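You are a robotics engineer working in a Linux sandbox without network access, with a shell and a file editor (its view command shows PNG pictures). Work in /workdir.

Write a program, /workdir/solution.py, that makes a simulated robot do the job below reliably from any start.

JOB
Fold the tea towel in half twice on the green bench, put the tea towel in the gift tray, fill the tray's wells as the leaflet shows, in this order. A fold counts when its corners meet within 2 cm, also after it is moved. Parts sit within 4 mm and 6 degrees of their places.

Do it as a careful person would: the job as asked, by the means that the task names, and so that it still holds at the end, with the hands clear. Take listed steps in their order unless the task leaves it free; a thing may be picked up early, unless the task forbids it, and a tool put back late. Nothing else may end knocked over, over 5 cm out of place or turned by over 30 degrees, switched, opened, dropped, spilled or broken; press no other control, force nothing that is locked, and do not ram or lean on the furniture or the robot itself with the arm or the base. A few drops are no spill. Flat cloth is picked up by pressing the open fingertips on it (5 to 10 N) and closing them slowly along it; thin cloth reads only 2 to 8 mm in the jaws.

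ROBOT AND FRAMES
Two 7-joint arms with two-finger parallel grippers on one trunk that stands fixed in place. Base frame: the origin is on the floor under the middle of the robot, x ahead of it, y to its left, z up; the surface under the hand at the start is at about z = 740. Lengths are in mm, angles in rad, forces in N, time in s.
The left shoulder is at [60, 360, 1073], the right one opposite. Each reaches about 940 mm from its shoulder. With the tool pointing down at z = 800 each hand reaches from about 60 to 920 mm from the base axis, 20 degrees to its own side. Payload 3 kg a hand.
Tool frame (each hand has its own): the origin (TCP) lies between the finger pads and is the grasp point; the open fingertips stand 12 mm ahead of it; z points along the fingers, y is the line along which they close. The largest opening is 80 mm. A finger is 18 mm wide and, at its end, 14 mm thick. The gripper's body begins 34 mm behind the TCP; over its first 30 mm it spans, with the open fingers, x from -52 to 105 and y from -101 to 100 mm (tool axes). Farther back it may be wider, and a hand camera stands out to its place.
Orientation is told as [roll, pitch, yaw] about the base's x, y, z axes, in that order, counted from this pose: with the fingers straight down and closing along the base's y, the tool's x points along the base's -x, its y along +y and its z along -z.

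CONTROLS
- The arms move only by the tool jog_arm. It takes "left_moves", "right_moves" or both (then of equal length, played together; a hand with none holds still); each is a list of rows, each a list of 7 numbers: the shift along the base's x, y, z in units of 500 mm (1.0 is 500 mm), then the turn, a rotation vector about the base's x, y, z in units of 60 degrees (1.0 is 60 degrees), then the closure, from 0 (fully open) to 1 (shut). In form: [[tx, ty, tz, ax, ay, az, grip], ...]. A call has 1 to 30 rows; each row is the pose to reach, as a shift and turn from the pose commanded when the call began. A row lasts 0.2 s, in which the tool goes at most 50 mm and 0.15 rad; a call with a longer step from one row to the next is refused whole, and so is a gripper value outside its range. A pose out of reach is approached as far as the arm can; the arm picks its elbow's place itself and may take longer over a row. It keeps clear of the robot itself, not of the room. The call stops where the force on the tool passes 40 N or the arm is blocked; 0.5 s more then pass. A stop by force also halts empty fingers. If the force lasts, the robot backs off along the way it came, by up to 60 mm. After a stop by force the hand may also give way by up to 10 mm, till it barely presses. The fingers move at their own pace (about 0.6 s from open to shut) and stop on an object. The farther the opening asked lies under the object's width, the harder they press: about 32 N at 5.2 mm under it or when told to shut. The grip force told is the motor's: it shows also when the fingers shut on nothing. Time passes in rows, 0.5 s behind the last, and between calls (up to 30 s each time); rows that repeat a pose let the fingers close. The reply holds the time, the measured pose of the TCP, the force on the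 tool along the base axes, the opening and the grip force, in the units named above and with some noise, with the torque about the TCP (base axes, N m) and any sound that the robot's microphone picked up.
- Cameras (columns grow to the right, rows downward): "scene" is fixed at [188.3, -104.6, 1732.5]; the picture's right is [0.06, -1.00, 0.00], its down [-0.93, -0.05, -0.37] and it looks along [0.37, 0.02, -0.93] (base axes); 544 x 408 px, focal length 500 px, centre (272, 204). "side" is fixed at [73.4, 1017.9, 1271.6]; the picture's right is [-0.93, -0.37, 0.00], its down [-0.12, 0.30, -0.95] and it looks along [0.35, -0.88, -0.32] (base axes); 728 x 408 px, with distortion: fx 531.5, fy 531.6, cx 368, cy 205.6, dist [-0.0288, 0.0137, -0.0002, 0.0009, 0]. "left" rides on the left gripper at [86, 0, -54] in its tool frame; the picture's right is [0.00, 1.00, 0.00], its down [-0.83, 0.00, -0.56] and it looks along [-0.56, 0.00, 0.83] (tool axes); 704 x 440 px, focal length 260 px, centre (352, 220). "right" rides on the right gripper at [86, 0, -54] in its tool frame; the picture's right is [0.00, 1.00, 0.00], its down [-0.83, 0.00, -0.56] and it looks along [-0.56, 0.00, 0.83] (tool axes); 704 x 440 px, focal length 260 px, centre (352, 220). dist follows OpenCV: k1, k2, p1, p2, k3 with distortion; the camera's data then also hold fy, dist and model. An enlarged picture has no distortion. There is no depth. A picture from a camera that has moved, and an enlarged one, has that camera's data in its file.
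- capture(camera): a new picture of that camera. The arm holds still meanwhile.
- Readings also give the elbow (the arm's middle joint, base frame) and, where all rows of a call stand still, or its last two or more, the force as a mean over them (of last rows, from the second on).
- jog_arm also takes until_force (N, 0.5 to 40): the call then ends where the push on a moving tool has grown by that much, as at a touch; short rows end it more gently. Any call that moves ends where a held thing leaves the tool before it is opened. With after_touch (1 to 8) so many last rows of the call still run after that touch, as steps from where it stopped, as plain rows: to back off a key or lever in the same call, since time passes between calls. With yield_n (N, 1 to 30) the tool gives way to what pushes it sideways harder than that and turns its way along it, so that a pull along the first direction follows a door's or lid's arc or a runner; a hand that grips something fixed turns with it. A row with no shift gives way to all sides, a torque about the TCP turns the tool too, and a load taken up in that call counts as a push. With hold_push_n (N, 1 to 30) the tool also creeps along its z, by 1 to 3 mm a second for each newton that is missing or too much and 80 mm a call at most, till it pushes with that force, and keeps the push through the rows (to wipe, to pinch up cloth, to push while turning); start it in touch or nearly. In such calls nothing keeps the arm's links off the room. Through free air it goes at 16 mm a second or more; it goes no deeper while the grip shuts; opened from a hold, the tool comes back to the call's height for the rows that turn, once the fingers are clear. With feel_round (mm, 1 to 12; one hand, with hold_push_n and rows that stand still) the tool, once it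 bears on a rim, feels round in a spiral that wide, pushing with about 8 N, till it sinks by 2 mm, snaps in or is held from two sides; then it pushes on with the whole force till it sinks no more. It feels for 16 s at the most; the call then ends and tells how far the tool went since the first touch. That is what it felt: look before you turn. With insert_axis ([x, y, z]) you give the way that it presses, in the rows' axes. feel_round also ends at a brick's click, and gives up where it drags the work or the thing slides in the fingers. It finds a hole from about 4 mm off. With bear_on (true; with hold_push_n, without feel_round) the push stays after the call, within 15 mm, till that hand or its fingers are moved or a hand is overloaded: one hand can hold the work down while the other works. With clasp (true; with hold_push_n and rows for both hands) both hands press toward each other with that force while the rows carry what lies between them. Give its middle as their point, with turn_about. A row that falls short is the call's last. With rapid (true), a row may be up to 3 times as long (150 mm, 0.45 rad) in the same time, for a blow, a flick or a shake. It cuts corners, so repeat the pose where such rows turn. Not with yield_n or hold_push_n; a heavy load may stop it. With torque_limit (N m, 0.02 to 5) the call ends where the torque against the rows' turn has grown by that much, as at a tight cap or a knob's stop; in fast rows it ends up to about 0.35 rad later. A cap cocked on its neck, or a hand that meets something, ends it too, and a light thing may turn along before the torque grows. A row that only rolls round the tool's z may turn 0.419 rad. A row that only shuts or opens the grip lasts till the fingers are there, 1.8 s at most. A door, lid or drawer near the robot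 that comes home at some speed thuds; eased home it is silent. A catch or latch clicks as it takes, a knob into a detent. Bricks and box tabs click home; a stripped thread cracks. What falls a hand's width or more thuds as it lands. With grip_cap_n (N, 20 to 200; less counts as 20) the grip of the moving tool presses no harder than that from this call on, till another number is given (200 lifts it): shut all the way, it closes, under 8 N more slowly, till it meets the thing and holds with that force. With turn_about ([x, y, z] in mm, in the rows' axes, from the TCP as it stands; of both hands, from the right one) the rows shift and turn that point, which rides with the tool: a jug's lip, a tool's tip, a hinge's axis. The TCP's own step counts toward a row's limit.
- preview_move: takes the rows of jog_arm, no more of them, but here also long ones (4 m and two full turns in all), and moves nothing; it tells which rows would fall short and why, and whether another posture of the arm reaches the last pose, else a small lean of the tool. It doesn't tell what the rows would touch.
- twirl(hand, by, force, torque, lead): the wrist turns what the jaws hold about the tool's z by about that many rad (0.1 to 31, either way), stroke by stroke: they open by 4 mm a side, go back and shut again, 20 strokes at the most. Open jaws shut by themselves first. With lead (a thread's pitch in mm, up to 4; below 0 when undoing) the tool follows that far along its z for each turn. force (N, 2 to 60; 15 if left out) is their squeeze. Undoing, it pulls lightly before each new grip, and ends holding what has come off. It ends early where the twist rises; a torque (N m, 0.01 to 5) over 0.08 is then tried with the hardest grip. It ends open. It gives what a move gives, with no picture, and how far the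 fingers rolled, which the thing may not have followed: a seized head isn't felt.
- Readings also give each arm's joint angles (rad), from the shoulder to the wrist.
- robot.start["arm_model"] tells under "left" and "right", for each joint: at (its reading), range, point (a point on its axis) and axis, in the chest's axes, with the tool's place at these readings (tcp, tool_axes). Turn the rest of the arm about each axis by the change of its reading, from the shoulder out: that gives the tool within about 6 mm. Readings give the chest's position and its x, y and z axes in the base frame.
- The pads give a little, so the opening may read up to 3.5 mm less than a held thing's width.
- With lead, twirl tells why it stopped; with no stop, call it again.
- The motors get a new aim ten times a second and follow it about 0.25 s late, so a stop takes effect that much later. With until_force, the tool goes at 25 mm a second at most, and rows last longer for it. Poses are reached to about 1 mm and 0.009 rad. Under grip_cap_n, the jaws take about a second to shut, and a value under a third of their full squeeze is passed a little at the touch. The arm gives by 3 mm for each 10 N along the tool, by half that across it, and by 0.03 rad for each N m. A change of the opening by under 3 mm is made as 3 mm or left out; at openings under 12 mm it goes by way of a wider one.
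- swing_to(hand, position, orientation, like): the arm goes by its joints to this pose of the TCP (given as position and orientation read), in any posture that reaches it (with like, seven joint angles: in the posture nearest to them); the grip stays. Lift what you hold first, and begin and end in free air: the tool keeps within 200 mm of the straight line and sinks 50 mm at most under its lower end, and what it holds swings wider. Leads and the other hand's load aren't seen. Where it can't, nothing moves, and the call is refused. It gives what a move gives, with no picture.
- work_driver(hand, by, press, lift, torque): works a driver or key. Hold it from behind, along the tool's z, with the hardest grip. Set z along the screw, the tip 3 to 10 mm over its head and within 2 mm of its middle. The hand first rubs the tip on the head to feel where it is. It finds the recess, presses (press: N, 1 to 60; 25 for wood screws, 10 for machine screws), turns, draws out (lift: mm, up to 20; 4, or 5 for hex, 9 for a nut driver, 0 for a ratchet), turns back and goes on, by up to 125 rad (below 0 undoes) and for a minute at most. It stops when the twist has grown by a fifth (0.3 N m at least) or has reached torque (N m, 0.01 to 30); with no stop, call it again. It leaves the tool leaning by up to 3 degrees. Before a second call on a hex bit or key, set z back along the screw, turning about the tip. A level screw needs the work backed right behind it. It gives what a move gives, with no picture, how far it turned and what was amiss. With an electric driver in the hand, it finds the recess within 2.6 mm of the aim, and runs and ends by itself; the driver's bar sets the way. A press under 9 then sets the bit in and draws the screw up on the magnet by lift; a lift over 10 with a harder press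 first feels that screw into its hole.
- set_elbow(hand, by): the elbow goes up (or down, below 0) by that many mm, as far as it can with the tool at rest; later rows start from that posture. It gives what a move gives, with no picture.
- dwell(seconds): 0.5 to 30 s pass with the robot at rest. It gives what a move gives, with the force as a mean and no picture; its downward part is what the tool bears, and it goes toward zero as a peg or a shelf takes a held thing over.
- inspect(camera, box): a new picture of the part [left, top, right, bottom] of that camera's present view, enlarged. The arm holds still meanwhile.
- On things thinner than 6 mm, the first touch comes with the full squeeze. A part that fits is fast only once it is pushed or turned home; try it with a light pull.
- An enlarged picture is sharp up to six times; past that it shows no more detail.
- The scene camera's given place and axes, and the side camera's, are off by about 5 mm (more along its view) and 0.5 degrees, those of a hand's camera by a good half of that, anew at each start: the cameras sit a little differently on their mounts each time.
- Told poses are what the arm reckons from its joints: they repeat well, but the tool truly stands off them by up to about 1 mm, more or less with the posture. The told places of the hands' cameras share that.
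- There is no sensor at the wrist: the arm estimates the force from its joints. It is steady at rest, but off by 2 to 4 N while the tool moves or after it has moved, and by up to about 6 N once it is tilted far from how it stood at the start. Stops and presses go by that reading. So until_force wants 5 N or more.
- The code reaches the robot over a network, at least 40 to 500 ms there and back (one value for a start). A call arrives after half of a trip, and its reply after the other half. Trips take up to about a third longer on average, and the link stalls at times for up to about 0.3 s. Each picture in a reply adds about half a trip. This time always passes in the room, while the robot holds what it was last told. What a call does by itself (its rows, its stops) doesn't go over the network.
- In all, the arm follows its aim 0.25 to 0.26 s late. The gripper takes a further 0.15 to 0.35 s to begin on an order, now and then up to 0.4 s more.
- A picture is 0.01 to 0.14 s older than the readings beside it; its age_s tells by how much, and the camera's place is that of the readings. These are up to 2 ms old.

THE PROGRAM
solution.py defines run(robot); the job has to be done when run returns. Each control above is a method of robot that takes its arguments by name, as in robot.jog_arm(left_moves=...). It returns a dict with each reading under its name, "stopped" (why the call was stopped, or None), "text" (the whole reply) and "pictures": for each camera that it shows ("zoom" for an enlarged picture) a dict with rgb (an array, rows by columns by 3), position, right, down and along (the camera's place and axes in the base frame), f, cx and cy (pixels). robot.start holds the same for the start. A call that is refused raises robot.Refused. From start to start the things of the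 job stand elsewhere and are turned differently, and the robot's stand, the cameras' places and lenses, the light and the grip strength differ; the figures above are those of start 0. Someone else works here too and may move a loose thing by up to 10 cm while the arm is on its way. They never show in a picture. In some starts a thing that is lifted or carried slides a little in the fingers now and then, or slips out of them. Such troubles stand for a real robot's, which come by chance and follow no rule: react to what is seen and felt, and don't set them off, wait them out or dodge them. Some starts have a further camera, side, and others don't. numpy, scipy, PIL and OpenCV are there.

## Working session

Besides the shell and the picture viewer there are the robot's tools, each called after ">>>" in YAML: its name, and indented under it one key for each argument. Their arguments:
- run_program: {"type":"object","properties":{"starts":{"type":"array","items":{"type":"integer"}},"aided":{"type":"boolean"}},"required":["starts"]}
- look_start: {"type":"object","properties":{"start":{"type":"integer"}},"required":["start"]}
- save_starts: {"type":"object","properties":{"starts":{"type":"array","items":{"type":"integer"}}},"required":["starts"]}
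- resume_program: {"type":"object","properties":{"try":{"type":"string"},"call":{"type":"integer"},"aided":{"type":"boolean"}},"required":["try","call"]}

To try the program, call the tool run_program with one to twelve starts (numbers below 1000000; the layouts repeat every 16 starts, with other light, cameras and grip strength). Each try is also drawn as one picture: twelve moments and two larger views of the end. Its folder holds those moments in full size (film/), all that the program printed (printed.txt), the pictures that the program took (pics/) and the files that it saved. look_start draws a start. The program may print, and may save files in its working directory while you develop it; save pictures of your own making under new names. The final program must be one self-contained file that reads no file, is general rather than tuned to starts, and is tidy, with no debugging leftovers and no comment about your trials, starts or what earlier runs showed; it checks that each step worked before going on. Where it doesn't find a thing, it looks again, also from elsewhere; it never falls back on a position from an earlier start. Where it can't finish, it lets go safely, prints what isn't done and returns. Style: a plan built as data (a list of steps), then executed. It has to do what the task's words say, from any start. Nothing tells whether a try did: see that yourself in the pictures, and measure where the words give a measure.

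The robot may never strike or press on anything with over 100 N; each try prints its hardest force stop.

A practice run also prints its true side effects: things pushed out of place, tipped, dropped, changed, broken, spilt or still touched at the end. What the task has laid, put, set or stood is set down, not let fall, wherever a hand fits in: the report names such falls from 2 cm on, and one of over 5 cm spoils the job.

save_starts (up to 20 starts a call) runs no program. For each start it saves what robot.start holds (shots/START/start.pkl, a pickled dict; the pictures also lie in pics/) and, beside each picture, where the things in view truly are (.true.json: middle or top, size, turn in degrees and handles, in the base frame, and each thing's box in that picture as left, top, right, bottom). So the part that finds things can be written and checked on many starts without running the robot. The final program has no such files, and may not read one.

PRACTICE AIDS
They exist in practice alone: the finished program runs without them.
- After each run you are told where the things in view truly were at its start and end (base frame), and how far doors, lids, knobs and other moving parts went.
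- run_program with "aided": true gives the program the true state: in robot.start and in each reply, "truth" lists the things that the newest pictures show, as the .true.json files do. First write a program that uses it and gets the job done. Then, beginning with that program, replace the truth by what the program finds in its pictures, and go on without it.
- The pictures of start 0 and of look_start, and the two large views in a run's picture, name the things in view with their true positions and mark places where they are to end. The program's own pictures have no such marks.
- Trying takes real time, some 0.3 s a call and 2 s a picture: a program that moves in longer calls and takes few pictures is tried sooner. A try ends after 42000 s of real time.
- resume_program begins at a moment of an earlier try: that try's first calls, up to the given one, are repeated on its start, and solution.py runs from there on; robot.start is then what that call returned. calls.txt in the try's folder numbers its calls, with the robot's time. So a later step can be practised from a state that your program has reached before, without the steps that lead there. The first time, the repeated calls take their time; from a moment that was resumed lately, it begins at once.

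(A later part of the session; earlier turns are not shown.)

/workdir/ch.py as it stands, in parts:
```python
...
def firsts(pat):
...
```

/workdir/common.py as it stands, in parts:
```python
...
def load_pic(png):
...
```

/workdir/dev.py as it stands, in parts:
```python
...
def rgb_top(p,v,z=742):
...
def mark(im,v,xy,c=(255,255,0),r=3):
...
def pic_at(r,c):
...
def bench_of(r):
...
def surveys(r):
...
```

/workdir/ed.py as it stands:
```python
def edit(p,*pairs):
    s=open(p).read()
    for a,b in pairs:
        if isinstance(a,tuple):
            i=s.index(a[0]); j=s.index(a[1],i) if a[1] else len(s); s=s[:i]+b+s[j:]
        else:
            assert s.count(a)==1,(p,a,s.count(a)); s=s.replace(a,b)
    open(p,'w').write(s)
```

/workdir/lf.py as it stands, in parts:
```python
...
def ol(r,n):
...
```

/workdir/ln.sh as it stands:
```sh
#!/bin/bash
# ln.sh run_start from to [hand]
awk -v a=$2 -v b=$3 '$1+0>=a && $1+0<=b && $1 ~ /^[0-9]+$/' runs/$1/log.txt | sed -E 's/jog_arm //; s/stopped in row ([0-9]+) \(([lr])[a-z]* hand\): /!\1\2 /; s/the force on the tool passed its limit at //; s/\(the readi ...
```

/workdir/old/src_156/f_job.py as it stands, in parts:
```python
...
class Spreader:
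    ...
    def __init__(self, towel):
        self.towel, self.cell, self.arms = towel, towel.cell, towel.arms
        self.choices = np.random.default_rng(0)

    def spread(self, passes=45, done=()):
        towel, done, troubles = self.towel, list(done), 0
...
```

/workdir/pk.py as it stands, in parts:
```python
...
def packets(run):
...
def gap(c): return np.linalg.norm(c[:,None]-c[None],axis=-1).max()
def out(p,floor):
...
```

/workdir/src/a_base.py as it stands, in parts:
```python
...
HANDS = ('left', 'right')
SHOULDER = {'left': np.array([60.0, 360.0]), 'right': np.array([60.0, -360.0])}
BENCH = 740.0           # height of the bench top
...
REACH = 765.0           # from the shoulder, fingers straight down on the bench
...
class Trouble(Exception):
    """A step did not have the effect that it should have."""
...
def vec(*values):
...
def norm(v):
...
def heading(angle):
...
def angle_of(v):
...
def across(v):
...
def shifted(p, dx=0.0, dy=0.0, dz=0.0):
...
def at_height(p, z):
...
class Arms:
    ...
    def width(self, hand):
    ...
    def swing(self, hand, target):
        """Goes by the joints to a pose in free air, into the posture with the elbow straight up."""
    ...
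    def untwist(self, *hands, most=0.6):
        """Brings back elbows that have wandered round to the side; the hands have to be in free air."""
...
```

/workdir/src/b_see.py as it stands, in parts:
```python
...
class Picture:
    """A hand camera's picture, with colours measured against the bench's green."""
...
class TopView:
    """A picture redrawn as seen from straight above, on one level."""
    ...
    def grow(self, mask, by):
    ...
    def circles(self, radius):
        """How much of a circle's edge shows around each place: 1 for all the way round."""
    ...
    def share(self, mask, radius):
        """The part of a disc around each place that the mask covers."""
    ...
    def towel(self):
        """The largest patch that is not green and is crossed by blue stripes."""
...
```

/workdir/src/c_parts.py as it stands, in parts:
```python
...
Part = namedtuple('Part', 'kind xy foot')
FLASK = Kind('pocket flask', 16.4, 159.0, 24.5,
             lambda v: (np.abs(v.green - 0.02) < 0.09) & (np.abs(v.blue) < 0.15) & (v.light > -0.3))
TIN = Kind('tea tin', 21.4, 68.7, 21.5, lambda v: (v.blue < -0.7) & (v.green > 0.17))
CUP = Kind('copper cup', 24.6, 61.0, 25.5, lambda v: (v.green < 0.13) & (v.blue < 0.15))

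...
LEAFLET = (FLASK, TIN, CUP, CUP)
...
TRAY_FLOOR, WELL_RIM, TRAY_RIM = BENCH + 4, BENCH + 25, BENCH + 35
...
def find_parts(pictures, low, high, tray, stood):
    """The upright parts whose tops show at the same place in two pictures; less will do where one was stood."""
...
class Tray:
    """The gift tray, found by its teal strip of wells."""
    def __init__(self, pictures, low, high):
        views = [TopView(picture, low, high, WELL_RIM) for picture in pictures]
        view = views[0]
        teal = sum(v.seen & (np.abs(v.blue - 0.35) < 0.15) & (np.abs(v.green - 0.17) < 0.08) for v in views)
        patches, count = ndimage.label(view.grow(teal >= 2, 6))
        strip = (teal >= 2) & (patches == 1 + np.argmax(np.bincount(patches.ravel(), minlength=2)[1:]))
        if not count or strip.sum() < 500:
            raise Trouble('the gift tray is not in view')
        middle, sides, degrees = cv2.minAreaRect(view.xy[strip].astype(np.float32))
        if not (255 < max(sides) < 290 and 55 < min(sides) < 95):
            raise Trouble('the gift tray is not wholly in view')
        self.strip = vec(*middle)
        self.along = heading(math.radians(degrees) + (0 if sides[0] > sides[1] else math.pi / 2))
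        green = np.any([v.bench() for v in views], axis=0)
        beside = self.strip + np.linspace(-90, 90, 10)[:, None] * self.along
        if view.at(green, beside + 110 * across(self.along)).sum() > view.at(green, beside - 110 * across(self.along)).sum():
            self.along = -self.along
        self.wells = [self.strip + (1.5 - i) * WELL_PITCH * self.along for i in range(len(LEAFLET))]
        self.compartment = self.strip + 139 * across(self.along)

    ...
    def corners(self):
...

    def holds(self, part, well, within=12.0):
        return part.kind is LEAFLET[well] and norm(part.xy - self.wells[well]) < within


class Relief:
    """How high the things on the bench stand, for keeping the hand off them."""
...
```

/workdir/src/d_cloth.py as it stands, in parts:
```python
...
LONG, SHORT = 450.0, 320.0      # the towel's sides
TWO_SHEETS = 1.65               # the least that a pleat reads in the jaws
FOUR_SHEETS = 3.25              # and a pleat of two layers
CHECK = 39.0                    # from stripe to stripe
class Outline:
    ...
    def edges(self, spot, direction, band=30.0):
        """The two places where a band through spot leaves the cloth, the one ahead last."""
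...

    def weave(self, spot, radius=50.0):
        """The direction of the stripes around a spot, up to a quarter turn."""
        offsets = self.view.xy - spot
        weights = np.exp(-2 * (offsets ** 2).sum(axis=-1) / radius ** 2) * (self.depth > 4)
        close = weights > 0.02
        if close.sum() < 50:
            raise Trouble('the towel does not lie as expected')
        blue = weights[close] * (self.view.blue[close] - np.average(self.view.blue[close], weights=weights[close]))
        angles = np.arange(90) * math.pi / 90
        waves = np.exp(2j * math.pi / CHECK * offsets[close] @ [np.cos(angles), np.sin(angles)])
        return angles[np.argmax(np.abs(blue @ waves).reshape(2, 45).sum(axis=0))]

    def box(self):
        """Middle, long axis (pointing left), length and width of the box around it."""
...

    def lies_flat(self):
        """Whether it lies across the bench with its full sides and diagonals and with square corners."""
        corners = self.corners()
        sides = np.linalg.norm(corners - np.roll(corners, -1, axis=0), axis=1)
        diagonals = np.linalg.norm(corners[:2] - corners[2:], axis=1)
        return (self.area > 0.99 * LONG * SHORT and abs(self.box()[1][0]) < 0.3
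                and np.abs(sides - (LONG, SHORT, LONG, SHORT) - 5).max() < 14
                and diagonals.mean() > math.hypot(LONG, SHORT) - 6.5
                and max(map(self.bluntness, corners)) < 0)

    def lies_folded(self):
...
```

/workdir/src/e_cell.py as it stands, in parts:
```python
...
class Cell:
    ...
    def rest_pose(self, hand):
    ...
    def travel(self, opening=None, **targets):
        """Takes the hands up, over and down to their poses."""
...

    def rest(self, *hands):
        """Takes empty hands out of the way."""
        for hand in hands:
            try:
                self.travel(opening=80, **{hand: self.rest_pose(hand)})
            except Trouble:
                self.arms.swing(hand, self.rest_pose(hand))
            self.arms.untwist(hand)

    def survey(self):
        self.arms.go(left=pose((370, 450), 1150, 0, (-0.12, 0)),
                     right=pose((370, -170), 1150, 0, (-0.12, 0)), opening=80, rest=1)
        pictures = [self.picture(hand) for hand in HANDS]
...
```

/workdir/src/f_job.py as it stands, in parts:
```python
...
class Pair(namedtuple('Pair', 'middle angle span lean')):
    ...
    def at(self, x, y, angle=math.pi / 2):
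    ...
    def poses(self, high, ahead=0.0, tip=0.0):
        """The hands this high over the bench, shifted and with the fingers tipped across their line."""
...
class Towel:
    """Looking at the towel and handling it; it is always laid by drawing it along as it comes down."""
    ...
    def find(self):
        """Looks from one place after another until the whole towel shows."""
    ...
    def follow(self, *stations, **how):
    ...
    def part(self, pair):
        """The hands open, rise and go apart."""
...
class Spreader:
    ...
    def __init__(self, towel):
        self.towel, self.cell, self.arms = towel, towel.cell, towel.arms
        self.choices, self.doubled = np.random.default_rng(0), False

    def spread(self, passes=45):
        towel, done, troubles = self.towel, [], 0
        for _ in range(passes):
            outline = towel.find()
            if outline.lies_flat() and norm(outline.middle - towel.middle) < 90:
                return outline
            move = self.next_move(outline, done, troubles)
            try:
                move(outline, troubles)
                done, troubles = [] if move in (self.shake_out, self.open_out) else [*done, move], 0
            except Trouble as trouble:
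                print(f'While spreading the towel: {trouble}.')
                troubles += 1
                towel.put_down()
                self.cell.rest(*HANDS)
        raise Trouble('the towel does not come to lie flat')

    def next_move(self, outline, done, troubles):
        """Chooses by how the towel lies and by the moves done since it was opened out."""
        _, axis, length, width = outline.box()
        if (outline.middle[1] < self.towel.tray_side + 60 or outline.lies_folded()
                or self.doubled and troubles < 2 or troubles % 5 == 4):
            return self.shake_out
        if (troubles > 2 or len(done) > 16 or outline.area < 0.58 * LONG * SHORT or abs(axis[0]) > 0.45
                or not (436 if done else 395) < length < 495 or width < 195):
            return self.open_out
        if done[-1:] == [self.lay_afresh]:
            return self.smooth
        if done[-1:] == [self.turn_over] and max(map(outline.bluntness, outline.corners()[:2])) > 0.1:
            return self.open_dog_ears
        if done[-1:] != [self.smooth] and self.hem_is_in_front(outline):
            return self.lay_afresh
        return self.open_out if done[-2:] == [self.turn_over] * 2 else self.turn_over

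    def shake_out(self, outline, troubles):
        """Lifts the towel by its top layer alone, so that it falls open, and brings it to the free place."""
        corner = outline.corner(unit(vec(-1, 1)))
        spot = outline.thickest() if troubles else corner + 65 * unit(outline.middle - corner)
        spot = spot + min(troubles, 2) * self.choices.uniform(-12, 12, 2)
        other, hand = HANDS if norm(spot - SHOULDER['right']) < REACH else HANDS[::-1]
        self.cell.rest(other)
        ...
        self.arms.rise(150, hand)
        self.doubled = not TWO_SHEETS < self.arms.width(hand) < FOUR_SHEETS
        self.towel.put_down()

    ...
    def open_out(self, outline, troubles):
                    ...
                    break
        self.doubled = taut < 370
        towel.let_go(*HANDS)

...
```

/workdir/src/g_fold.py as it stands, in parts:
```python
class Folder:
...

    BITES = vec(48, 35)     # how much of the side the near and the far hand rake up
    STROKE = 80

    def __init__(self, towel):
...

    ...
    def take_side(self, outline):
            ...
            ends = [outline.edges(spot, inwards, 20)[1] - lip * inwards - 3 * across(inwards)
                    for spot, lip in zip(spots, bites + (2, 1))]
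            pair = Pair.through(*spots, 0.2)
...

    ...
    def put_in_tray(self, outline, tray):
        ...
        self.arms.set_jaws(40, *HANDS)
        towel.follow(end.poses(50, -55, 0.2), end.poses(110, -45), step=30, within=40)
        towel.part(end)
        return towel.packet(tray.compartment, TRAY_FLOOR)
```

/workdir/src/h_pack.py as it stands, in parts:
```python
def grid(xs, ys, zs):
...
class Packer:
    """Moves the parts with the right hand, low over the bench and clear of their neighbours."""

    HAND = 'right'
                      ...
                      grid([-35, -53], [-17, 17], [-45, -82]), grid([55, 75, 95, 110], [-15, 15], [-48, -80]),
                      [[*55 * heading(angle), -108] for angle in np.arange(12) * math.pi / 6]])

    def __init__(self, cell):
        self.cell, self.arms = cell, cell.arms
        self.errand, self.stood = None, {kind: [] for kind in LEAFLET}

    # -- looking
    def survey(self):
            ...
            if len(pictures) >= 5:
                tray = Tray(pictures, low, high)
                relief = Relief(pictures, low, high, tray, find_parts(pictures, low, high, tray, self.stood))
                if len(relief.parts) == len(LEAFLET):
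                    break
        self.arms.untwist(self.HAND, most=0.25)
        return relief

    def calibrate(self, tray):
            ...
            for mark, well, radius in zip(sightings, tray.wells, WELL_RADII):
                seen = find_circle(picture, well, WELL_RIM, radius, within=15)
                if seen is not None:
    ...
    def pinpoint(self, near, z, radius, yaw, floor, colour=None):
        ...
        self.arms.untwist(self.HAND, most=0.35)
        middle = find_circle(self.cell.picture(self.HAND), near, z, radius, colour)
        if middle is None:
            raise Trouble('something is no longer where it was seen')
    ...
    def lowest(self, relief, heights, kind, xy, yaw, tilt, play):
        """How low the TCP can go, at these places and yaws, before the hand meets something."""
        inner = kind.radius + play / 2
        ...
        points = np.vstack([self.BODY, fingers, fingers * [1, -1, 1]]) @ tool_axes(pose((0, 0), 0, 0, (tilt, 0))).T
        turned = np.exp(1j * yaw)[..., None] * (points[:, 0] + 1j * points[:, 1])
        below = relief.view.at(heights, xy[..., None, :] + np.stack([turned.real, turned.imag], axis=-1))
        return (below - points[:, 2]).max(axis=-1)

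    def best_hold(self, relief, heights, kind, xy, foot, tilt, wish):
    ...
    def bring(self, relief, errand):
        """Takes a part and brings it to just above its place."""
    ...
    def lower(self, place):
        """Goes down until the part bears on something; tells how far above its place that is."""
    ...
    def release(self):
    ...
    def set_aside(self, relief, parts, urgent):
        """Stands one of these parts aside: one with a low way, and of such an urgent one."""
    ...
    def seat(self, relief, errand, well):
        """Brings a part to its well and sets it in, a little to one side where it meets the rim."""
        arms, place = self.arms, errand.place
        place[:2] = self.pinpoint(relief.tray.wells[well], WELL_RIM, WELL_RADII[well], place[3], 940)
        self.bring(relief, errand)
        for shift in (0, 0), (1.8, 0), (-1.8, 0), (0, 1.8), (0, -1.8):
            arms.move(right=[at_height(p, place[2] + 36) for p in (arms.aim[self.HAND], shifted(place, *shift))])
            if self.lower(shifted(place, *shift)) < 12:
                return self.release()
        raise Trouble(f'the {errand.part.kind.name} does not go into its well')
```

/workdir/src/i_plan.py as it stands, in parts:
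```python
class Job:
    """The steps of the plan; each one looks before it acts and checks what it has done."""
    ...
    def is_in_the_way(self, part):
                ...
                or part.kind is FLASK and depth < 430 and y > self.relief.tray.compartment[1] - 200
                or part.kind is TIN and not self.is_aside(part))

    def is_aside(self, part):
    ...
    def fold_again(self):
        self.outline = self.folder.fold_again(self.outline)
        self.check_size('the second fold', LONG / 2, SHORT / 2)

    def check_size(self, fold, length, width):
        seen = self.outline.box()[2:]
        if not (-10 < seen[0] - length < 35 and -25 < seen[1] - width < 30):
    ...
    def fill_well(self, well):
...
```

```bash
cd /workdir; grep -n 'would meet\|other arm' runs/162_start124/log.txt | cut -c1-60 | head; ./ln.sh 162_start124 343 362 | cut -c1-330
```

```text
493:356 jog_arm put_in_tray>put_in_tray>follow t=781  | l [3
499:359 jog_arm put_down>let_go>rise t=784  | l [358 -292 84
500:360 jog_arm let_go>rest>travel t=785  | l [358 -292 850]
909:616 jog_arm put_in_tray>put_in_tray>follow t=1426  | l [
914:619 jog_arm put_down>let_go>rise t=1429  | l [357 -295 8
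915:620 jog_arm let_go>rest>travel t=1430  | l [357 -294 812
343 inspect put_in_tray>zoomed
344 put_in_tray>come_down>travel t=743  | l [400 195 953] F[-0 0 1] w59.9 J-0.3,-0.5,0.9,0.5,-0.8 | r [538 21 953] F[0 3 -1] w60.1 J0.4,0.3,0.3,-0.1,-1.5
345 put_in_tray>come_down>follow t=747  | l [375 93 761] F[0 0 2] w59.9 J-1.4,-0.6,2.5,1.4,-0.1 | r [563 122 761] F[-1 1 -1] w60.1 J0.4,1.1,0.5,-0.3,-2.4
346 put_in_tray>put_in_tray t=748  | l [375 94 824] F[0 0 -2] w80.0 J-1.1,-0.5,2.1,1.1,0.2 | r [563 122 761] F[0 1 -1] w60.1 J0.4,1.1,0.5,-0.3,-2.4
347 pleat>press>touch_down t=750  | l [375 94 824] F[0 0 -2] w80.0 J-1.1,-0.5,2.1,1.1,0.2 | r [564 123 756] F[-0 1 2] w59.9 J0.4,1.1,0.5,-0.3,-2.4
348 take_hold>pleat>press t=758  | l [375 94 824] F[0 0 -2] w80.0 J-1.1,-0.5,2.1,1.1,0.2 | r [564 123 757] F[-2 -0 10] w6.6 J0.4,1.1,0.5,-0.3,-2.4
349 put_in_tray>put_in_tray>take_hold t=760  | l [375 94 824] F[0 0 -2] w80.0 J-1.1,-0.5,2.1,1.1,0.2 | r [562 122 772] F[1 0 -2] w5.5 J0.4,1.0,0.5,-0.3,-2.4
350 put_in_tray>put_in_tray t=762  | l [375 94 824] F[0 0 -2] w80.0 J-1.1,-0.5,2.1,1.1,0.2 | r [562 123 836] F[0 1 -4] w5.3 J0.4,0.9,0.5,-0.3,-2.4
351 preview_move put_in_tray>plough>can_follow
352 put_in_tray>put_in_tray>plough t=766  | l [384 123 769] F[0 -0 1] w80.0 J-1.2,-0.8,2.2,1.0,0.4 | r [562 123 835] F[-0 1 -2] w5.3 J0.4,0.9,0.5,-0.3,-2.4
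353 put_in_tray>plough>clasp t=770  | l [389 87 763] F[2 1 4] w4.4 J-1.4,-0.6,2.5,1.4,-0.0 | r [562 123 836] F[-1 2 -1] w5.3 J0.4,0.9,0.5,-0.3,-2.4
354 put_in_tray>put_in_tray>follow t=777  | l [357 -278 780] F[0 -1 2] w4.3 J-1.2,-1.5,1.9,1.1,0.8 | r [538 -279 777] F[1 -0 -1] w5.3 J-0.4,0.6,0.5,-0.1,-3.0
355 put_in_tray>put_in_tray>set_jaws t=778  | l [358 -277 779] F[0 0 2] w40.3 J-1.2,-1.5,1.9,1.1,0.8 | r [538 -280 777] F[1 0 -1] w40.3 J-0.4,0.6,0.5,-0.1,-3.0
356 put_in_tray>put_in_tray>follow t=781  | l [357 -292 813] F[-0 1 0] w40.3 J-1.1,-1.6,1.6,1.3,0.7 | r [538 -293 820] F[1 1 -3] w40.3 J0.5,0.4,-0.3,0.4,-3.3 REACH left hand out of reach, approached a
357 let_go>put_down>let_go t=782  | l [358 -292 813] F[-0 1 0] w40.3 J-1.1,-1.6,1.6,1.3,0.7 | r [538 -293 820] F[1 1 -3] w40.3 J0.5,0.4,-0.3,0.4,-3.3
358 put_down>let_go>set_jaws t=783  | l [358 -292 813] F[-0 1 0] w80.0 J-1.1,-1.6,1.6,1.3,0.7 | r [538 -293 820] F[1 1 -3] w80.0 J0.5,0.4,-0.3,0.4,-3.3
359 put_down>let_go>rise t=784  | l [358 -292 848] F[-0 0 0] w80.0 J-1.1,-1.7,1.5,1.4,0.7 | r [538 -293 871] F[-0 1 -2] w80.0 J0.5,0.3,-0.4,0.3,-3.3 REACH left hand out of reach, approached as far as 
360 let_go>rest>travel t=785  | l [358 -292 850] F[-0 0 0] w80.0 J-1.1,-1.7,1.5,1.4,0.7 | r [538 -293 870] F[0 1 -2] w80.0 J0.5,0.3,-0.4,0.3,-3.3 REACH left hand out of reach, approached as far as the
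361 swing_to let_go>rest>swing t=790  | l [380 660 1080] F[1 0 2] w80.0 J-0.7,-0.3,-0.0,-0.0,-0.8 | r [538 -293 870] F[-1 0 -1] w80.0 J0.5,0.3,-0.4,0.3,-3.3
362 let_go>rest>travel t=795  | l [380 660 1080] F[-1 1 1] w80.0 J-0.7,-0.3,-0.0,-0.0,-0.7 | r [444 -323 1064] F[-0 2 -2] w80.0 J0.2,-0.5,-0.1,-0.0,-0.5
```

```bash
cd /workdir; cat > e1.py <<'E'
from ed import edit
edit('src/d_cloth.py',
('''    def lies_flat(self):
        """Whether it lies across the bench with its full sides and diagonals and with square corners."""''',
'''    def lies_flat(self, bluntness=0.0):
        """Whether it lies across the bench with its full sides and diagonals and with square corners."""'''),
('''                and max(map(self.bluntness, corners)) < 0)
''','''                and max(map(self.bluntness, corners)) < bluntness)

    def lies_face_up(self):
        """The check sits off the middle of the flat towel, and the back shows it mirrored."""
        middle, axis = self.box()[:2]
        return np.angle(self.stripes(middle, LONG, angle_of(axis) + vec(0, math.pi / 2))).prod() < 0

    def is_neat_packet(self):
        """Whether no layer sticks out at the open end and the top layer's stripes run on to the edges."""
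        middle, axis = self.box()[:2]
        axis = axis * math.copysign(1, axis[0])
        angles = angle_of(axis) + np.linspace(-0.1, 0.1, 9)
        lengthwise, crosswise = (np.abs(self.stripes(middle - 40 * axis, 140, angles + turn)).max()
                                 for turn in (0, math.pi / 2))
        return (math.dist(*self.edges(middle - 85 * axis, across(axis), 20)) < SHORT / 2 + 11
                and math.dist(*self.edges(middle + 55 * across(axis), axis, 20)) < LONG / 2 + 7
                and lengthwise > 0.335 and crosswise > 0.315)
'''),
('''    def weave(self, spot, radius=50.0):
        """The direction of the stripes around a spot, up to a quarter turn."""
        offsets''','''    def stripes(self, spot, radius, angles):
        """The strength and the phase of the check's wave around a spot, in each of these directions."""
        offsets'''),
('''        blue = weights[close] * (self.view.blue[close] - np.average(self.view.blue[close], weights=weights[close]))
        angles = np.arange(90) * math.pi / 90
        waves = np.exp(2j * math.pi / CHECK * offsets[close] @ [np.cos(angles), np.sin(angles)])
        return angles[np.argmax(np.abs(blue @ waves).reshape(2, 45).sum(axis=0))]
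''','''        weights, blue = weights[close] / weights[close].sum(), self.view.blue[close]
        blue = blue - weights @ blue
        waves = np.exp(2j * math.pi / CHECK * offsets[close] @ [np.cos(angles), np.sin(angles)])
        return weights * blue @ waves / math.sqrt(weights @ blue ** 2)

    def weave(self, spot):
        """The direction of the stripes around a spot, up to a quarter turn."""
        angles = np.arange(90) * math.pi / 90
        return angles[np.argmax(np.abs(self.stripes(spot, 50, angles)).reshape(2, 45).sum(axis=0))]
'''))
edit('src/f_job.py',
('''        for _ in range(passes):
            outline = towel.find()
            if outline.lies_flat() and norm(outline.middle - towel.middle) < 90:
                return outline
            move = self.next_move(outline, done, troubles)
''','''        for count in range(passes):
            outline = towel.find()
            if (outline.lies_flat(np.interp(count, [6, 16], [0, 0.2])) and outline.lies_face_up()
                    and norm(outline.middle - towel.middle) < 90):
                return outline
            move = self.next_move(outline, done, troubles)
'''),
('''                or self.doubled and troubles < 2 or troubles % 5 == 4):''','''                or self.doubled % 3 and troubles < 2 or troubles % 5 == 4):'''),
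('''        if done[-1:] == [self.lay_afresh]:
''','''        if outline.lies_flat(0.2) and not outline.lies_face_up():
            return self.turn_over
        if done[-1:] == [self.lay_afresh]:
'''),
('''        self.choices, self.doubled = np.random.default_rng(0), False
''','''        self.choices = np.random.default_rng(0)
        self.doubled = 0    # how many times in a row the towel has hung in more than one layer
'''),
('''        self.doubled = not TWO_SHEETS < self.arms.width(hand) < FOUR_SHEETS
''','''        self.doubled = 0 if TWO_SHEETS < self.arms.width(hand) < FOUR_SHEETS else self.doubled + 1
'''),
('''        self.doubled = taut < 370
''','''        self.doubled = int(taut < 370)
'''))
edit('src/g_fold.py',
('''    BITES = vec(48, 35)     # how much of the side the near and the far hand rake up
    STROKE = 80
''','''    BITES = vec(42, 33)     # how much of the side the near and the far hand rake up
    LIP = vec(-1, -2)
    STROKE = 80
'''),
('bites + (2, 1))','bites + self.LIP)'),
('''        towel.follow(end.poses(50, -55, 0.2), end.poses(110, -45), step=30, within=40)
        towel.part(end)
''','''        ways = {'left': ((50, -55, 0.2), (110, -45), (180, 250)), 'right': ((50, -55, 0.2), (220, -45), (250, -45))}
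        self.arms.move(step=30, **{hand: [end.poses(*station)[hand] for station in ways[hand]] for hand in HANDS})
'''))
edit('src/e_cell.py',
('''    def rest(self, *hands):
        """Takes empty hands out of the way."""
        for hand in hands:
            try:
                self.travel(opening=80, **{hand: self.rest_pose(hand)})
            except Trouble:
                self.arms.swing(hand, self.rest_pose(hand))
            self.arms.untwist(hand)
''','''    def rest(self, *hands):
        """Takes empty hands out of the way; one that is hindered goes again after the other, at last by its joints."""
        hindered = list(hands)
        for hand in hands * 2:
            with contextlib.suppress(Trouble):
                if hand in hindered:
                    self.travel(opening=80, **{hand: self.rest_pose(hand)})
                    hindered.remove(hand)
        for hand in hindered:
            self.arms.swing(hand, self.rest_pose(hand))
        self.arms.untwist(*hands)
'''))
edit('src/c_parts.py',
("lambda v: (v.blue < -0.7) & (v.green > 0.17))","lambda v: (v.blue < -0.7) & (v.green > 0.17) | (v.light > 0.55))"),
("24.6, 61.0, 25.5","24.6, 60.0, 25.5"),
('''        patches, count = ndimage.label(view.grow(teal >= 2, 6))
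        strip = (teal >= 2) & (patches''','''        teal = teal >= max(2, 0.4 * teal.max())
        patches, count = ndimage.label(view.grow(teal, 6))
        strip = teal & (patches'''))
edit('src/h_pack.py',
('''for angle in np.arange(12) * math.pi / 6]])

''','''for angle in np.arange(12) * math.pi / 6]])
    # Points under the forearm, from the tool's axis towards the shoulder and aside.
    FOREARM = grid([40, 90, 140, 190], [-45, 0, 45], [0]) @ [1, 1j, 0]

'''),
('''        self.errand, self.stood = None, {kind: [] for kind in LEAFLET}
''','''        self.errand, self.stood, self.misses = None, {kind: [] for kind in LEAFLET}, Counter()
'''),
('before the hand meets something."""','before the hand or the forearm meets something."""'),
('''        turned = np.exp(1j * yaw)[..., None] * (points[:, 0] + 1j * points[:, 1])
        below = relief.view.at(heights, xy[..., None, :] + np.stack([turned.real, turned.imag], axis=-1))
        return (below - points[:, 2]).max(axis=-1)
''','''        turn, home = (np.exp(1j * angle)[..., None] for angle in (yaw, np.angle((SHOULDER[self.HAND] - xy) @ [1, 1j])))
        lean = math.sin(tilt) * turn

        def clearing(offsets, above):
            places = xy[..., None, :] + np.stack([offsets.real, offsets.imag], axis=-1)
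            return (relief.view.at(heights, places) - above).max(axis=-1)

        return np.maximum(clearing(turn * (points @ [1, 1j, 0]), points[:, 2]),
                          clearing(home * self.FOREARM - 210 * lean, 210 * math.cos(tilt) + 88 * (lean / home).real - 60))
'''),
('''a little to one side where it meets the rim."""''','''a little to one side where it has met the rim."""'''),
('''place[3], 940)
        self.bring(relief, errand)
        for shift in (0, 0), (1.8, 0), (-1.8, 0), (0, 1.8), (0, -1.8):
            arms.move(right=[at_height(p, place[2] + 36) for p in (arms.aim[self.HAND], shifted(place, *shift))])
            if self.lower(shifted(place, *shift)) < 12:
                return self.release()
''','''place[3], 940)
        place[:2] += (0, -1.8, 1.8)[self.misses[well] % 3] * heading(place[3])
        self.bring(relief, errand)
        for aside in 0, 1.8, -1.8:
            target = shifted(place, *aside * across(heading(place[3])))
            arms.move(right=[at_height(p, place[2] + 36) for p in (arms.aim[self.HAND], target)])
            if self.lower(target) < 12:
                return self.release()
        self.misses[well] += 1
'''))
edit('src/i_plan.py',
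('''                or part.kind is TIN and not self.is_aside(part))''','''                or (part.kind is TIN or norm(part.xy - SHOULDER['right']) > REACH + 30) and not self.is_aside(part))'''),
('''        self.check_size('the second fold', LONG / 2, SHORT / 2)
''','''        self.check_size('the second fold', LONG / 2, SHORT / 2)
        if not self.outline.is_neat_packet():
            raise Trouble('the corners do not meet')
'''))
E
python e1.py; cat > t1.py <<'E'
from pk import *
from ch import firsts
from lf import ol
print(sorted((round(gap(c)),int(out(p,fl).is_neat_packet())) for run in ('156','159','162') for n,p,fl,c in packets(run) if fl==740 and gap(c)<100))
res=Counter()
for r,n,f,m,c in firsts('runs/1[56][0-9]_start*'):
    a,b=f[1]-f[0],f[3]-f[0]; ch=int(np.sign(a[0]*b[1]-a[1]*b[0]))
    try: res[ch,bool(ol(r,n).lies_face_up())]+=1
    except Exception as e: print(r,n,e)
print(res)
E
python t1.py; cat mock.py | head -60; cat exp/m1.py; ls *.py
```

```text
[(9, 1), (10, 1), (10, 1), (15, 1), (16, 1), (17, 1), (18, 1), (18, 1), (18, 1), (19, 0), (19, 1), (20, 0), (20, 0), (21, 0), (21, 0), (21, 1), (23, 0), (25, 0), (25, 0), (31, 0), (36, 0), (51, 0), (67, 0), (74, 0)]
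Counter({(1, True): 18, (-1, False): 16})
# offline smoke test: kinematic robot, flat painted towel that cycles through shapes
import sys,pickle,os,runpy,numpy as np,cv2,math
from scipy.spatial.transform import Rotation as Rot
R0=np.diag([-1.,1.,-1.])
class Refused(Exception): pass
class Mock:
    Refused=Refused
    def __init__(s,shapes):
        s.start=pickle.load(open('/workdir/shots/0/start.pkl','rb')); s.t=0; s.shapes=shapes; s.k=0
        s.p={h:np.array(s.start[h+'_position'],float) for h in('left','right')}; s.R={h:R0.copy() for h in s.p}; s.w={h:80. for h in s.p}; s.hold={h:False for h in s.p}
        s.start['truth']=s.truth()
    def truth(s): return [dict(name='tea towel',own_corners=[[0,0,741]]*4,lies_open=.3,top_z=900)]+[t for t in __import__('json').load(open('/workdir/shots/0/pics/000_scene.true.json'))['things'] if t['name']!='tea towel']
    def reply(s,stopped=None):
        d=dict(time=s.t,stopped=stopped,text='',pictures={},truth=s.truth())
        for h in s.p: d.update({h+'_position':s.p[h].tolist(),h+'_orientation':Rot.from_matrix(s.R[h]@R0).as_euler('xyz').tolist(),h+'_width':s.w[h],h+'_ft_force':[0,0,0],h+'_torque':[0,0,0],h+'_finger_force':0,h+'_joint angles':[0]*7})
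        return d
    def dwell(s,seconds): return s.reply()
    def jog_arm(s,left_moves=None,right_moves=None,**k):
        if left_moves and right_moves: assert len(left_moves)==len(right_moves)
        for h,m in(('left',left_moves),('right',right_moves)):
            if not m: continue
            assert 1<=len(m)<=30; m=np.array(m); lim=3 if k.get('rapid') else 1
            d=np.diff(np.vstack([np.zeros(3),m[:,:3]]),axis=0)*500; assert np.linalg.norm(d,axis=1).max()<=50.01*lim,d
            r=[Rot.identity()]+[Rot.from_rotvec(x*math.pi/3) for x in m[:,3:6]]
            assert max((b*a.inv()).magnitude() for a,b in zip(r,r[1:]))<=0.1501*lim
            s.p[h]=s.p[h]+m[-1,:3]*500; s.R[h]=r[-1].as_matrix()@s.R[h]; w=80*(1-m[-1,6])
            if 'hold_push_n' in k: s.p[h][2]=754
            if s.hold[h] and w>20 and h=='left': s.k+=1
            s.hold[h]=w<3; s.w[h]=max(w,3.0); n=len(m)
        s.t+=0.2*n+.5; return s.reply('touch' if 'until_force' in k else None)
    def capture(s,camera):
        if camera not in s.p: return dict(pictures={camera:s.start['pictures']['scene']},text='',stopped=None)
        R=s.R[camera]; pos=s.p[camera]+R@[86,0,-54]; ax=[R@v for v in([0,1,0],[-.8253,0,-.5646],[-.5646,0,.8253])]
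        v,u=np.indices((440,704)); ray=((u-352)/260)[...,None]*ax[0]+((v-220)/260)[...,None]*ax[1]+ax[2]
        P=pos+ray*((742-pos[2])/np.minimum(ray[...,2:],-1e-3)); x,y=P[...,0],P[...,1]
        im=np.full((440,704,3),120,np.uint8); im[(x>330)&(x<1060)&(abs(y+50)<640)]=(90,115,92)
        cx,cy,a,b,ang=s.shapes[min(s.k,len(s.shapes)-1)]; X=(x-cx)*math.cos(ang)+(y-cy)*math.sin(ang); Y=-(x-cx)*math.sin(ang)+(y-cy)*math.cos(ang)
        m=(abs(X)<a/2)&(abs(Y)<b/2); im[m]=(130,125,118); im[m&((X%40<10)|(Y%40<10))]=(70,80,120)
        return dict(pictures={camera:dict(rgb=im,position=pos,right=ax[0],down=ax[1],along=ax[2],f=260,cx=352,cy=220)},text='',stopped=None)
shapes=eval(sys.argv[1]) if len(sys.argv)>1 else [(500,200,180,300,.3),(500,300,200,400,.4),(500,300,120,350,.1),(510,330,250,450,0),(510,330,320,450,0)]
os.makedirs('/tmp/mk',exist_ok=True); os.chdir('/tmp/mk'); r=Mock(shapes)
runpy.run_path('/workdir/solution.py')['run'](r); print('mock ok',r.t)
def run(robot):
    robot,j,true=resumed(robot,330,-50); t,s=j.towel,j.spreader
    s.lay_afresh(t.find(),0); s.turn_over(t.find(),0); s.shake_out(t.find(),1)
    j.spread()
ch.py
circ.py
cl.py
common.py
cv2_.py
cv_.py
cz.py
dev.py
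e1.py
ed.py
fk.py
fl.py
k2.py
kin.py
lay.py
lf.py
lk.py
lk2.py
ly.py
mock.py
ne.py
pc.py
pk.py
pl.py
raw.py
rk.py
sh.py
solution.py
sq.py
t1.py
t2.py
tf.py
th.py
tp.py
tq.py
tq2.py
tv.py
tw.py
uc.py
up.py
views.py
zm.py
```

```bash
cd /workdir; cat pl.py; ls -d runs/1[2-6]*_start* | wc -l; for r in 120 128 135 156 159 162; do echo $r $(ls -d runs/${r}_start* 2>/dev/null| sed 's/.*start//'); done; df -h /workdir | tail -1
```

```text
import sys,glob,re
run,pat=sys.argv[1],sys.argv[2]
for d in sorted(glob.glob(f'runs/{run}_start*')):
    out=[]
    for l in open(d+'/log.txt'):
        if re.search(pat,l):
            m=re.findall(r'\| [lr] \[(\S+) (\S+) (\S+)\] F\[(\S+) (\S+) (\S+)\] w(\S+)',l)
            out.append(l.split()[0]+':'+'/'.join(f"z{int(x[2])-750}F{x[5]}w{x[6]}" for x in m))
    print(d.split('start')[1],' '.join(out))
88
120 72 73 74 75 76 77 78 79 80 81 82 84
128 8
135 100 85 86 87 89 91 92 94 95 96 97 98
156 100
159 101 102 103 104 105 106 107 108 109 110 111 114
162 115 116 117 118 119 120 121 122 123 124 125 126
/dev/vda        252G  6.7G   75G   9% /
```

```bash
cd /workdir; cat > sv.py <<'E'
"""replays stored surveys; from the first one plays the parking and seating plans through"""
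from dev import *
import types,time
def stock(r,c,stood=None):
    x,y=bench_of(r); low,high=vec(x+4,y-632),vec(x+700,y+632); ps=[]; cast=None
    for n in c: ps.append(Picture(load_pic(pic_at(r,n)),80,cast)); cast=ps[-1].cast
    T=Tray(ps,low,high); return Relief(ps,low,high,T,find_parts(ps,low,high,T,stood or {k:[] for k in LEAFLET}))
def play(r):
    x,y=bench_of(r); R=stock(r,surveys(r)[0]); cell=types.SimpleNamespace(near=x,left_edge=y+640,right_edge=y-640,arms=None)
    j=Job.__new__(Job); j.cell=cell; j.relief=R; j.towel=Towel(cell,R.tray); k=Packer(cell); o=[f'{r[9:]}/{int(r[9:])%16} n{len(R.parts)}']
    def do(e,foot,tag):
        R.parts[:]=[p for p in R.parts if p is not e.part]+[Part(e.part.kind,e.place[:2],foot)]
        o.append(f"{tag}{e.part.kind.name.split()[1][0]}{e.way[:,2].max()-e.pick[2]:.0f}t{10*e.pick[4:]@heading(e.pick[3]):.0f}")
    k.bring=lambda R,e:do(e,BENCH,''); k.lower=k.release=lambda *a:0
    try:
        for _ in range(8):
            if not any(map(j.is_in_the_way,R.parts)): break
            k.set_aside(R,itertools.filterfalse(j.is_aside,R.parts),j.is_in_the_way)
        k.seat=lambda R,e,w:do(e,TRAY_FLOOR,'>'); j.packer=k; j.take_stock=lambda:R
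        for w in range(4): j.fill_well(w)
    except Trouble as t: o.append(str(t))
    print(*o)
if __name__=='__main__':
    seen=set()
    for d in sorted(glob.glob('runs/162_start*')+glob.glob('runs/159_start*')+glob.glob('runs/135_start*'))[::-1]:
        s=int(d.split('start')[1])%16
        if s not in seen: seen.add(s); play(d[5:])
E
time python sv.py
```

```text
126/14 n4 f7t0 t7t0 c7t4 c7t0 >f48t0 >t48t4 >c48t0 >c48t0
125/13 n4 t7t0 f7t0 c7t0 c7t0 >f48t0 >t48t4 >c48t0 >c48t0
124/12 n4 t7t0 c7t0 f7t0 c7t0 >f48t0 >t48t4 >c48t0 >c48t-2
123/11 n4 c7t4 f7t0 t7t0 c7t-2 >f48t0 >t48t4 >c48t0 >c48t0
122/10 n4 c7t0 t7t0 f7t0 >f48t0 >t48t3 >c48t0 >c48t-2
121/9 n4 f7t0 t7t4 c7t0 c7t0 >f48t0 >t48t3 >c48t0 >c48t0
120/8 n4 f7t0 c7t0 t7t4 >f48t0 >t48t3 >c48t0 >c48t0
119/7 n4 f7t0 t7t0 c7t0 c7t0 >f48t0 >t48t4 >c48t0 >c48t0
118/6 n4 t7t0 f7t0 c7t0 c7t2 >f48t0 >t48t4 >c48t0 >c48t0
117/5 n4 f7t0 c7t0 t7t5 c7t0 >f48t0 >t48t4 >c48t0 >c48t0
116/4 n4 f7t0 t7t0 c7t0 >f48t0 >t48t3 >c48t0 >c48t-4
115/3 n4 t7t0 c7t6 f7t2 c7t0 >f48t0 >t48t4 >c48t0 >c48t0
114/2 n4 f7t5 t7t0 c7t2 c7t5 >f48t0 >t48t4 >c48t0 >c48t0
111/15 n4 t7t0 f7t0 c7t0 c7t0 >f48t0 >t48t4 >c48t0 >c48t0
97/1 n4 t7t0 c7t0 f7t0 >f48t0 >t48t4 >c48t0 >c48t0
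96/0 n4 f7t0 t7t0 c7t0 >f48t0 >t48t3 >c48t0 >c48t0
real	0m55.633s
user	0m52.324s
sys	0m4.282s
```

```bash
cd /workdir; cat > sv2.py <<'E'
from sv import *
for r in sys.argv[1:]:
    x,y=bench_of(r); o=[]
    for c in surveys(r):
        try:
            R=stock(r,c); e=R.tray.strip-(x+170,y-382); tin=[p.xy for p in R.parts if p.kind is TIN]
            o.append(f"{len(c)}:{len(R.parts)}e{norm(e):.0f}"+(f"t{tin[0][0]-x:.0f},{tin[0][1]-y:.0f}" if tin else 't-'))
        except Trouble as t: o.append('!')
    print(r[9:],*o)
E
time python sv2.py 162_start118 162_start121 162_start123 162_start125 159_start111
```

```text
118 5:4e8t400,-310 5:4e8t400,-310 11:4e9t62,-572 11:4e10t62,-572 11:4e10t62,-572 11:4e9t62,-572 11:4e9t62,-572 11:4e10t62,-572 11:4e10t62,-572 11:4e9t62,-572 11:4e11t62,-572 11:4e11t62,-572 11:4e10t62,-572 11:4e11t62,-572 11:4e12t62,-572 11:4e13t62,-572 5:4e15t198,-372 5:4e14t198,-372 5:4e15t198,-372 5:4e14t198,-372
121 5:4e7t448,-400 5:4e6t448,-400 5:4e6t448,-400 5:4e6t176,-564 5:4e6t176,-564 5:4e6t176,-564 5:4e6t176,-564
123 5:4e4t364,-158 5:4e4t364,-158 9:4e5t364,-156 5:4e4t178,-558 11:3e6t178,-558 5:4e4t178,-558
125 5:4e4t406,-314 5:4e4t406,-314 5:4e4t62,-554 5:4e3t62,-554 5:4e4t62,-554 5:4e4t62,-554 5:4e3t62,-554 5:4e4t62,-554 5:4e3t62,-554 5:4e2t202,-384 5:4e3t202,-384 5:4e3t202,-382
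111 5:4e4t428,-392 5:4e4t428,-392 5:4e4t60,-564 5:4e4t60,-564 5:4e4t60,-564 5:4e4t60,-564 5:4e4t60,-564 5:4e4t60,-564 5:4e5t60,-564 5:4e5t206,-380 5:4e5t206,-380 5:4e5t206,-380
real	1m42.784s
user	1m44.636s
sys	0m2.229s
```

```bash
cd /workdir; grep '^##' runs/162_start118/log.txt | grep -E 'lower|survey|Could|done' | cut -c4-100 | tr '\n' ';'; echo; grep '^##' runs/162_start123/log.txt | grep -E 'lower|survey|Could|done' | cut -c4-90| tr '\n' ';'; ls runs/162_start118; cat > t1.py <<'E'
from sv import *
r='162_start118'; x,y=bench_of(r); ims=[]
for i in (0,2,15,16,19):
    c=surveys(r)[i]; low,high=vec(x+4,y-470),vec(x+350,y-290); ps=[P(pic_at(r,n)) for n in c]
    vs=[TopView(p,low,high,WELL_RIM) for p in ps]
    teal=sum(v.seen & (np.abs(v.blue - 0.35) < 0.15) & (np.abs(v.green - 0.17) < 0.08) for v in vs)
    R=stock(r,c); print(R.tray.strip-(x+170,y-382),R.tray.along)
    im=np.dstack([teal*255//teal.max()]*3).astype(np.uint8); mark(im,vs[0],R.tray.strip,(255,0,0)); mark(im,vs[0],(x+170,y-382),(0,255,0)); ims+=[up(im),up(rgb_top(ps[0],vs[0],765))]
cv2.imwrite('v/a.png',cv2.resize(np.hstack(ims)[...,::-1],None,fx=1.6,fy=1.6))
E
python t1.py
```

```text
#44 88s  lower tea tin 0.2 up7;#79 170s  lower pocket flask -0.1 up7;#115 254s  lower copper cup -0.7 up7;#151 340s  lower copper cup 0.3 up7;#399 992s  lower pocket flask -0.7 up48;#436 1070s  lower pocket flask 0.0 up44;#474 1150s  lower pocket flask -0.2 up44;#500 1204s Could not stand the pocket flask in well 1: the pocket flask does not stand in its wel;#537 1288s Could not stand the pocket flask in well 1: the pocket flask is not between the finger;#580 1374s  lower pocket flask -0.4 up44;#618 1451s  lower pocket flask 0.0 up44;#656 1530s  lower pocket flask 0.1 up44;#694 1612s  lower tea tin 0.1 up48;#718 1659s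 Could not stand the copper cup in well 3: the copper cup is not between the fingers.;#749 1718s  lower copper cup -0.3 up48;#774 1768s  lower copper cup 0.1 up48;#791 1801s The job is done.;
#45 83s  lower pocket flask -0.5 up7;#76 148s  lower tea tin 0.5 up7;#98 191s  lower copper cup -0.5 up7;#296 670s Could not put the towel in the tray: again.;calls.txt
film
film.png
log.txt
pics
printed.txt
solution.py
views.png
[-1.  8.] [ 1.0000000e+00 -1.2246468e-16]
[0. 9.] [ 1.0000000e+00 -1.2246468e-16]
[-5. 12.] [ 1.0000000e+00 -1.2246468e-16]
[-7. 13.] [ 1.0000000e+00 -1.2246468e-16]
[-5.98959351 13.02026367] [ 0.99994794 -0.01020346]
```

View /workdir/v/a.png

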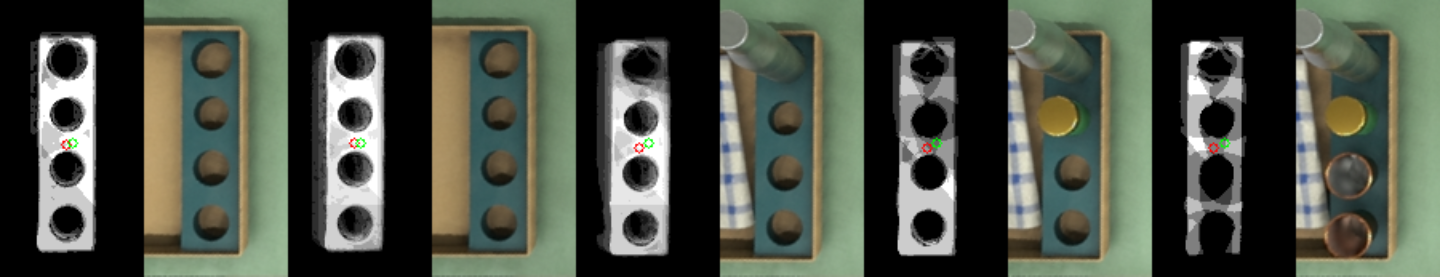

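```bash
cd /workdir; cat > e1.py <<'E'
from ed import edit
edit('src/c_parts.py',
("0.4 * teal.max()","teal.max() / 3"),("255 < max(sides)","240 < max(sides)"),
('''    def holds(self, part, well, within=12.0):
        return part.kind is LEAFLET[well] and norm(part.xy - self.wells[well]) < within''',
'''    def holds(self, part, well):
        return part.kind is LEAFLET[well] and norm(part.xy - self.wells[well]) < 18'''))
edit('src/h_pack.py',
('''                tray = Tray(pictures, low, high)
                relief = Relief(pictures, low, high, tray, find_parts(pictures, low, high, tray, self.stood))
                if len(relief.parts) == len(LEAFLET):
                    break
        self.arms.untwist(self.HAND, most=0.25)
''','''                with contextlib.suppress(Trouble):
                    tray = Tray(pictures, low, high)
                    relief = Relief(pictures, low, high, tray, find_parts(pictures, low, high, tray, self.stood))
            if relief and len(relief.parts) == len(LEAFLET):
                break
        self.arms.untwist(self.HAND, most=0.25)
        if not relief:
            raise Trouble('the gift tray is nowhere to be seen')
'''),
("near, z, radius, colour)\n        if middle","near, z, radius, colour, 12 if colour else 20)\n        if middle"),
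("radius, within=15)","radius, within=20)"))
E
python e1.py; cat > t1.py <<'E'
from sv import *
for r in '162_start118','162_start123','162_start122','162_start126','162_start117':
    x,y=bench_of(r); o=[]; k=0
    for c in surveys(r):
        if len(c)>5 and k<3:
            k+=1; o.append(f"#{c[0]} {len(c)}:"+'/'.join(''.join(p.kind.name.split()[1][0] for p in stock(r,cc).parts) for cc in (c[:5],c)))
    print(r,*o)
E
python t1.py; grep '^##' runs/162_start123/log.txt | tail -8 | cut -c1-120
```

```text
162_start118 #50 11:ftcc/ftcc #85 11:ftcc/ftcc #121 11:ftcc/ftcc
162_start123 #51 9:tcc/ftcc #103 11:tcc/tcc
162_start122
162_start126
162_start117 #233 9:tcc/tcc
## #509 1195s smooth 458x332 a100 k2.2 N27 F-0 R-2 L-3 z[0,0,0,10] 
## #514 1213s  gath [54, 54]
## #514 1213s  pleats [2.4, 3.5]
## #522 1230s turn_over 448x252 a75 k2.1 N18 F19 R164 L156 z[16,0,2,3] 
## #528 1246s  gath [46, 46]
## #541 1279s lay_afresh 461x332 a104 k2.5 N5 F-1 R3 L-5 z[21,0,9,8] 
## #560 1311s smooth 459x330 a102 k2.2 N4 F-2 R-1 L-2 z[18,0,8,8] FLAT
## #560 1311s enough
```

```bash
cd /workdir; cat > t1.py <<'E'
from sv import *
rows=[]
for r,n0 in ('162_start123',103),('162_start117',233):
    x,y=bench_of(r); c=[c for c in surveys(r) if c[0]==n0][0]; ims=[]; o=[]
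    l=[l for l in open(f'runs/{r}/log.txt') if 'release' in l and 'set_jaws' in l][0]; xy=vec(*map(float,re.search(r'\| r \[(\S+) (\S+)',l).groups())); print(xy-(x,y))
    for n in c[:9]:
        p=P(pic_at(r,n)); v=TopView(p,xy-40,xy+40,901); s=v.circles(16.4); sh=v.share(v.seen&FLASK.colour(v),12.4); i=np.unravel_index(np.argmax(s*sh),s.shape)
        o.append(f'{s[i]:.2f}*{sh[i]:.1f}@{(v.xy[i]-xy).astype(int)}'); ims.append(up(cv2.resize(rgb_top(p,v,901),None,fx=3,fy=3)))
    print(*o); rows.append(np.hstack(ims))
cv2.imwrite('v/a.png',np.vstack(rows)[...,::-1])
E
python t1.py
```

```text
[  58. -560.]
0.58*0.4@[0 4] 0.21*0.9@[38 14] 0.00*0.0@[-40 -40] 0.06*0.7@[ 18 -32] 0.00*0.0@[-40 -40] 0.00*0.0@[-40 -40] 0.00*0.0@[-40 -40] 0.00*0.0@[-40 -40] 0.15*1.0@[-26  22]
[  56. -559.]
0.67*0.5@[6 4] 0.19*1.0@[  4 -24] 0.00*0.0@[-40 -40] 0.11*1.0@[ 38 -30] 0.08*0.9@[38 34] 0.00*0.0@[-40 -40] 0.00*0.0@[-40 -40] 0.00*0.0@[-40 -40] 0.56*0.5@[ 8 10]
```

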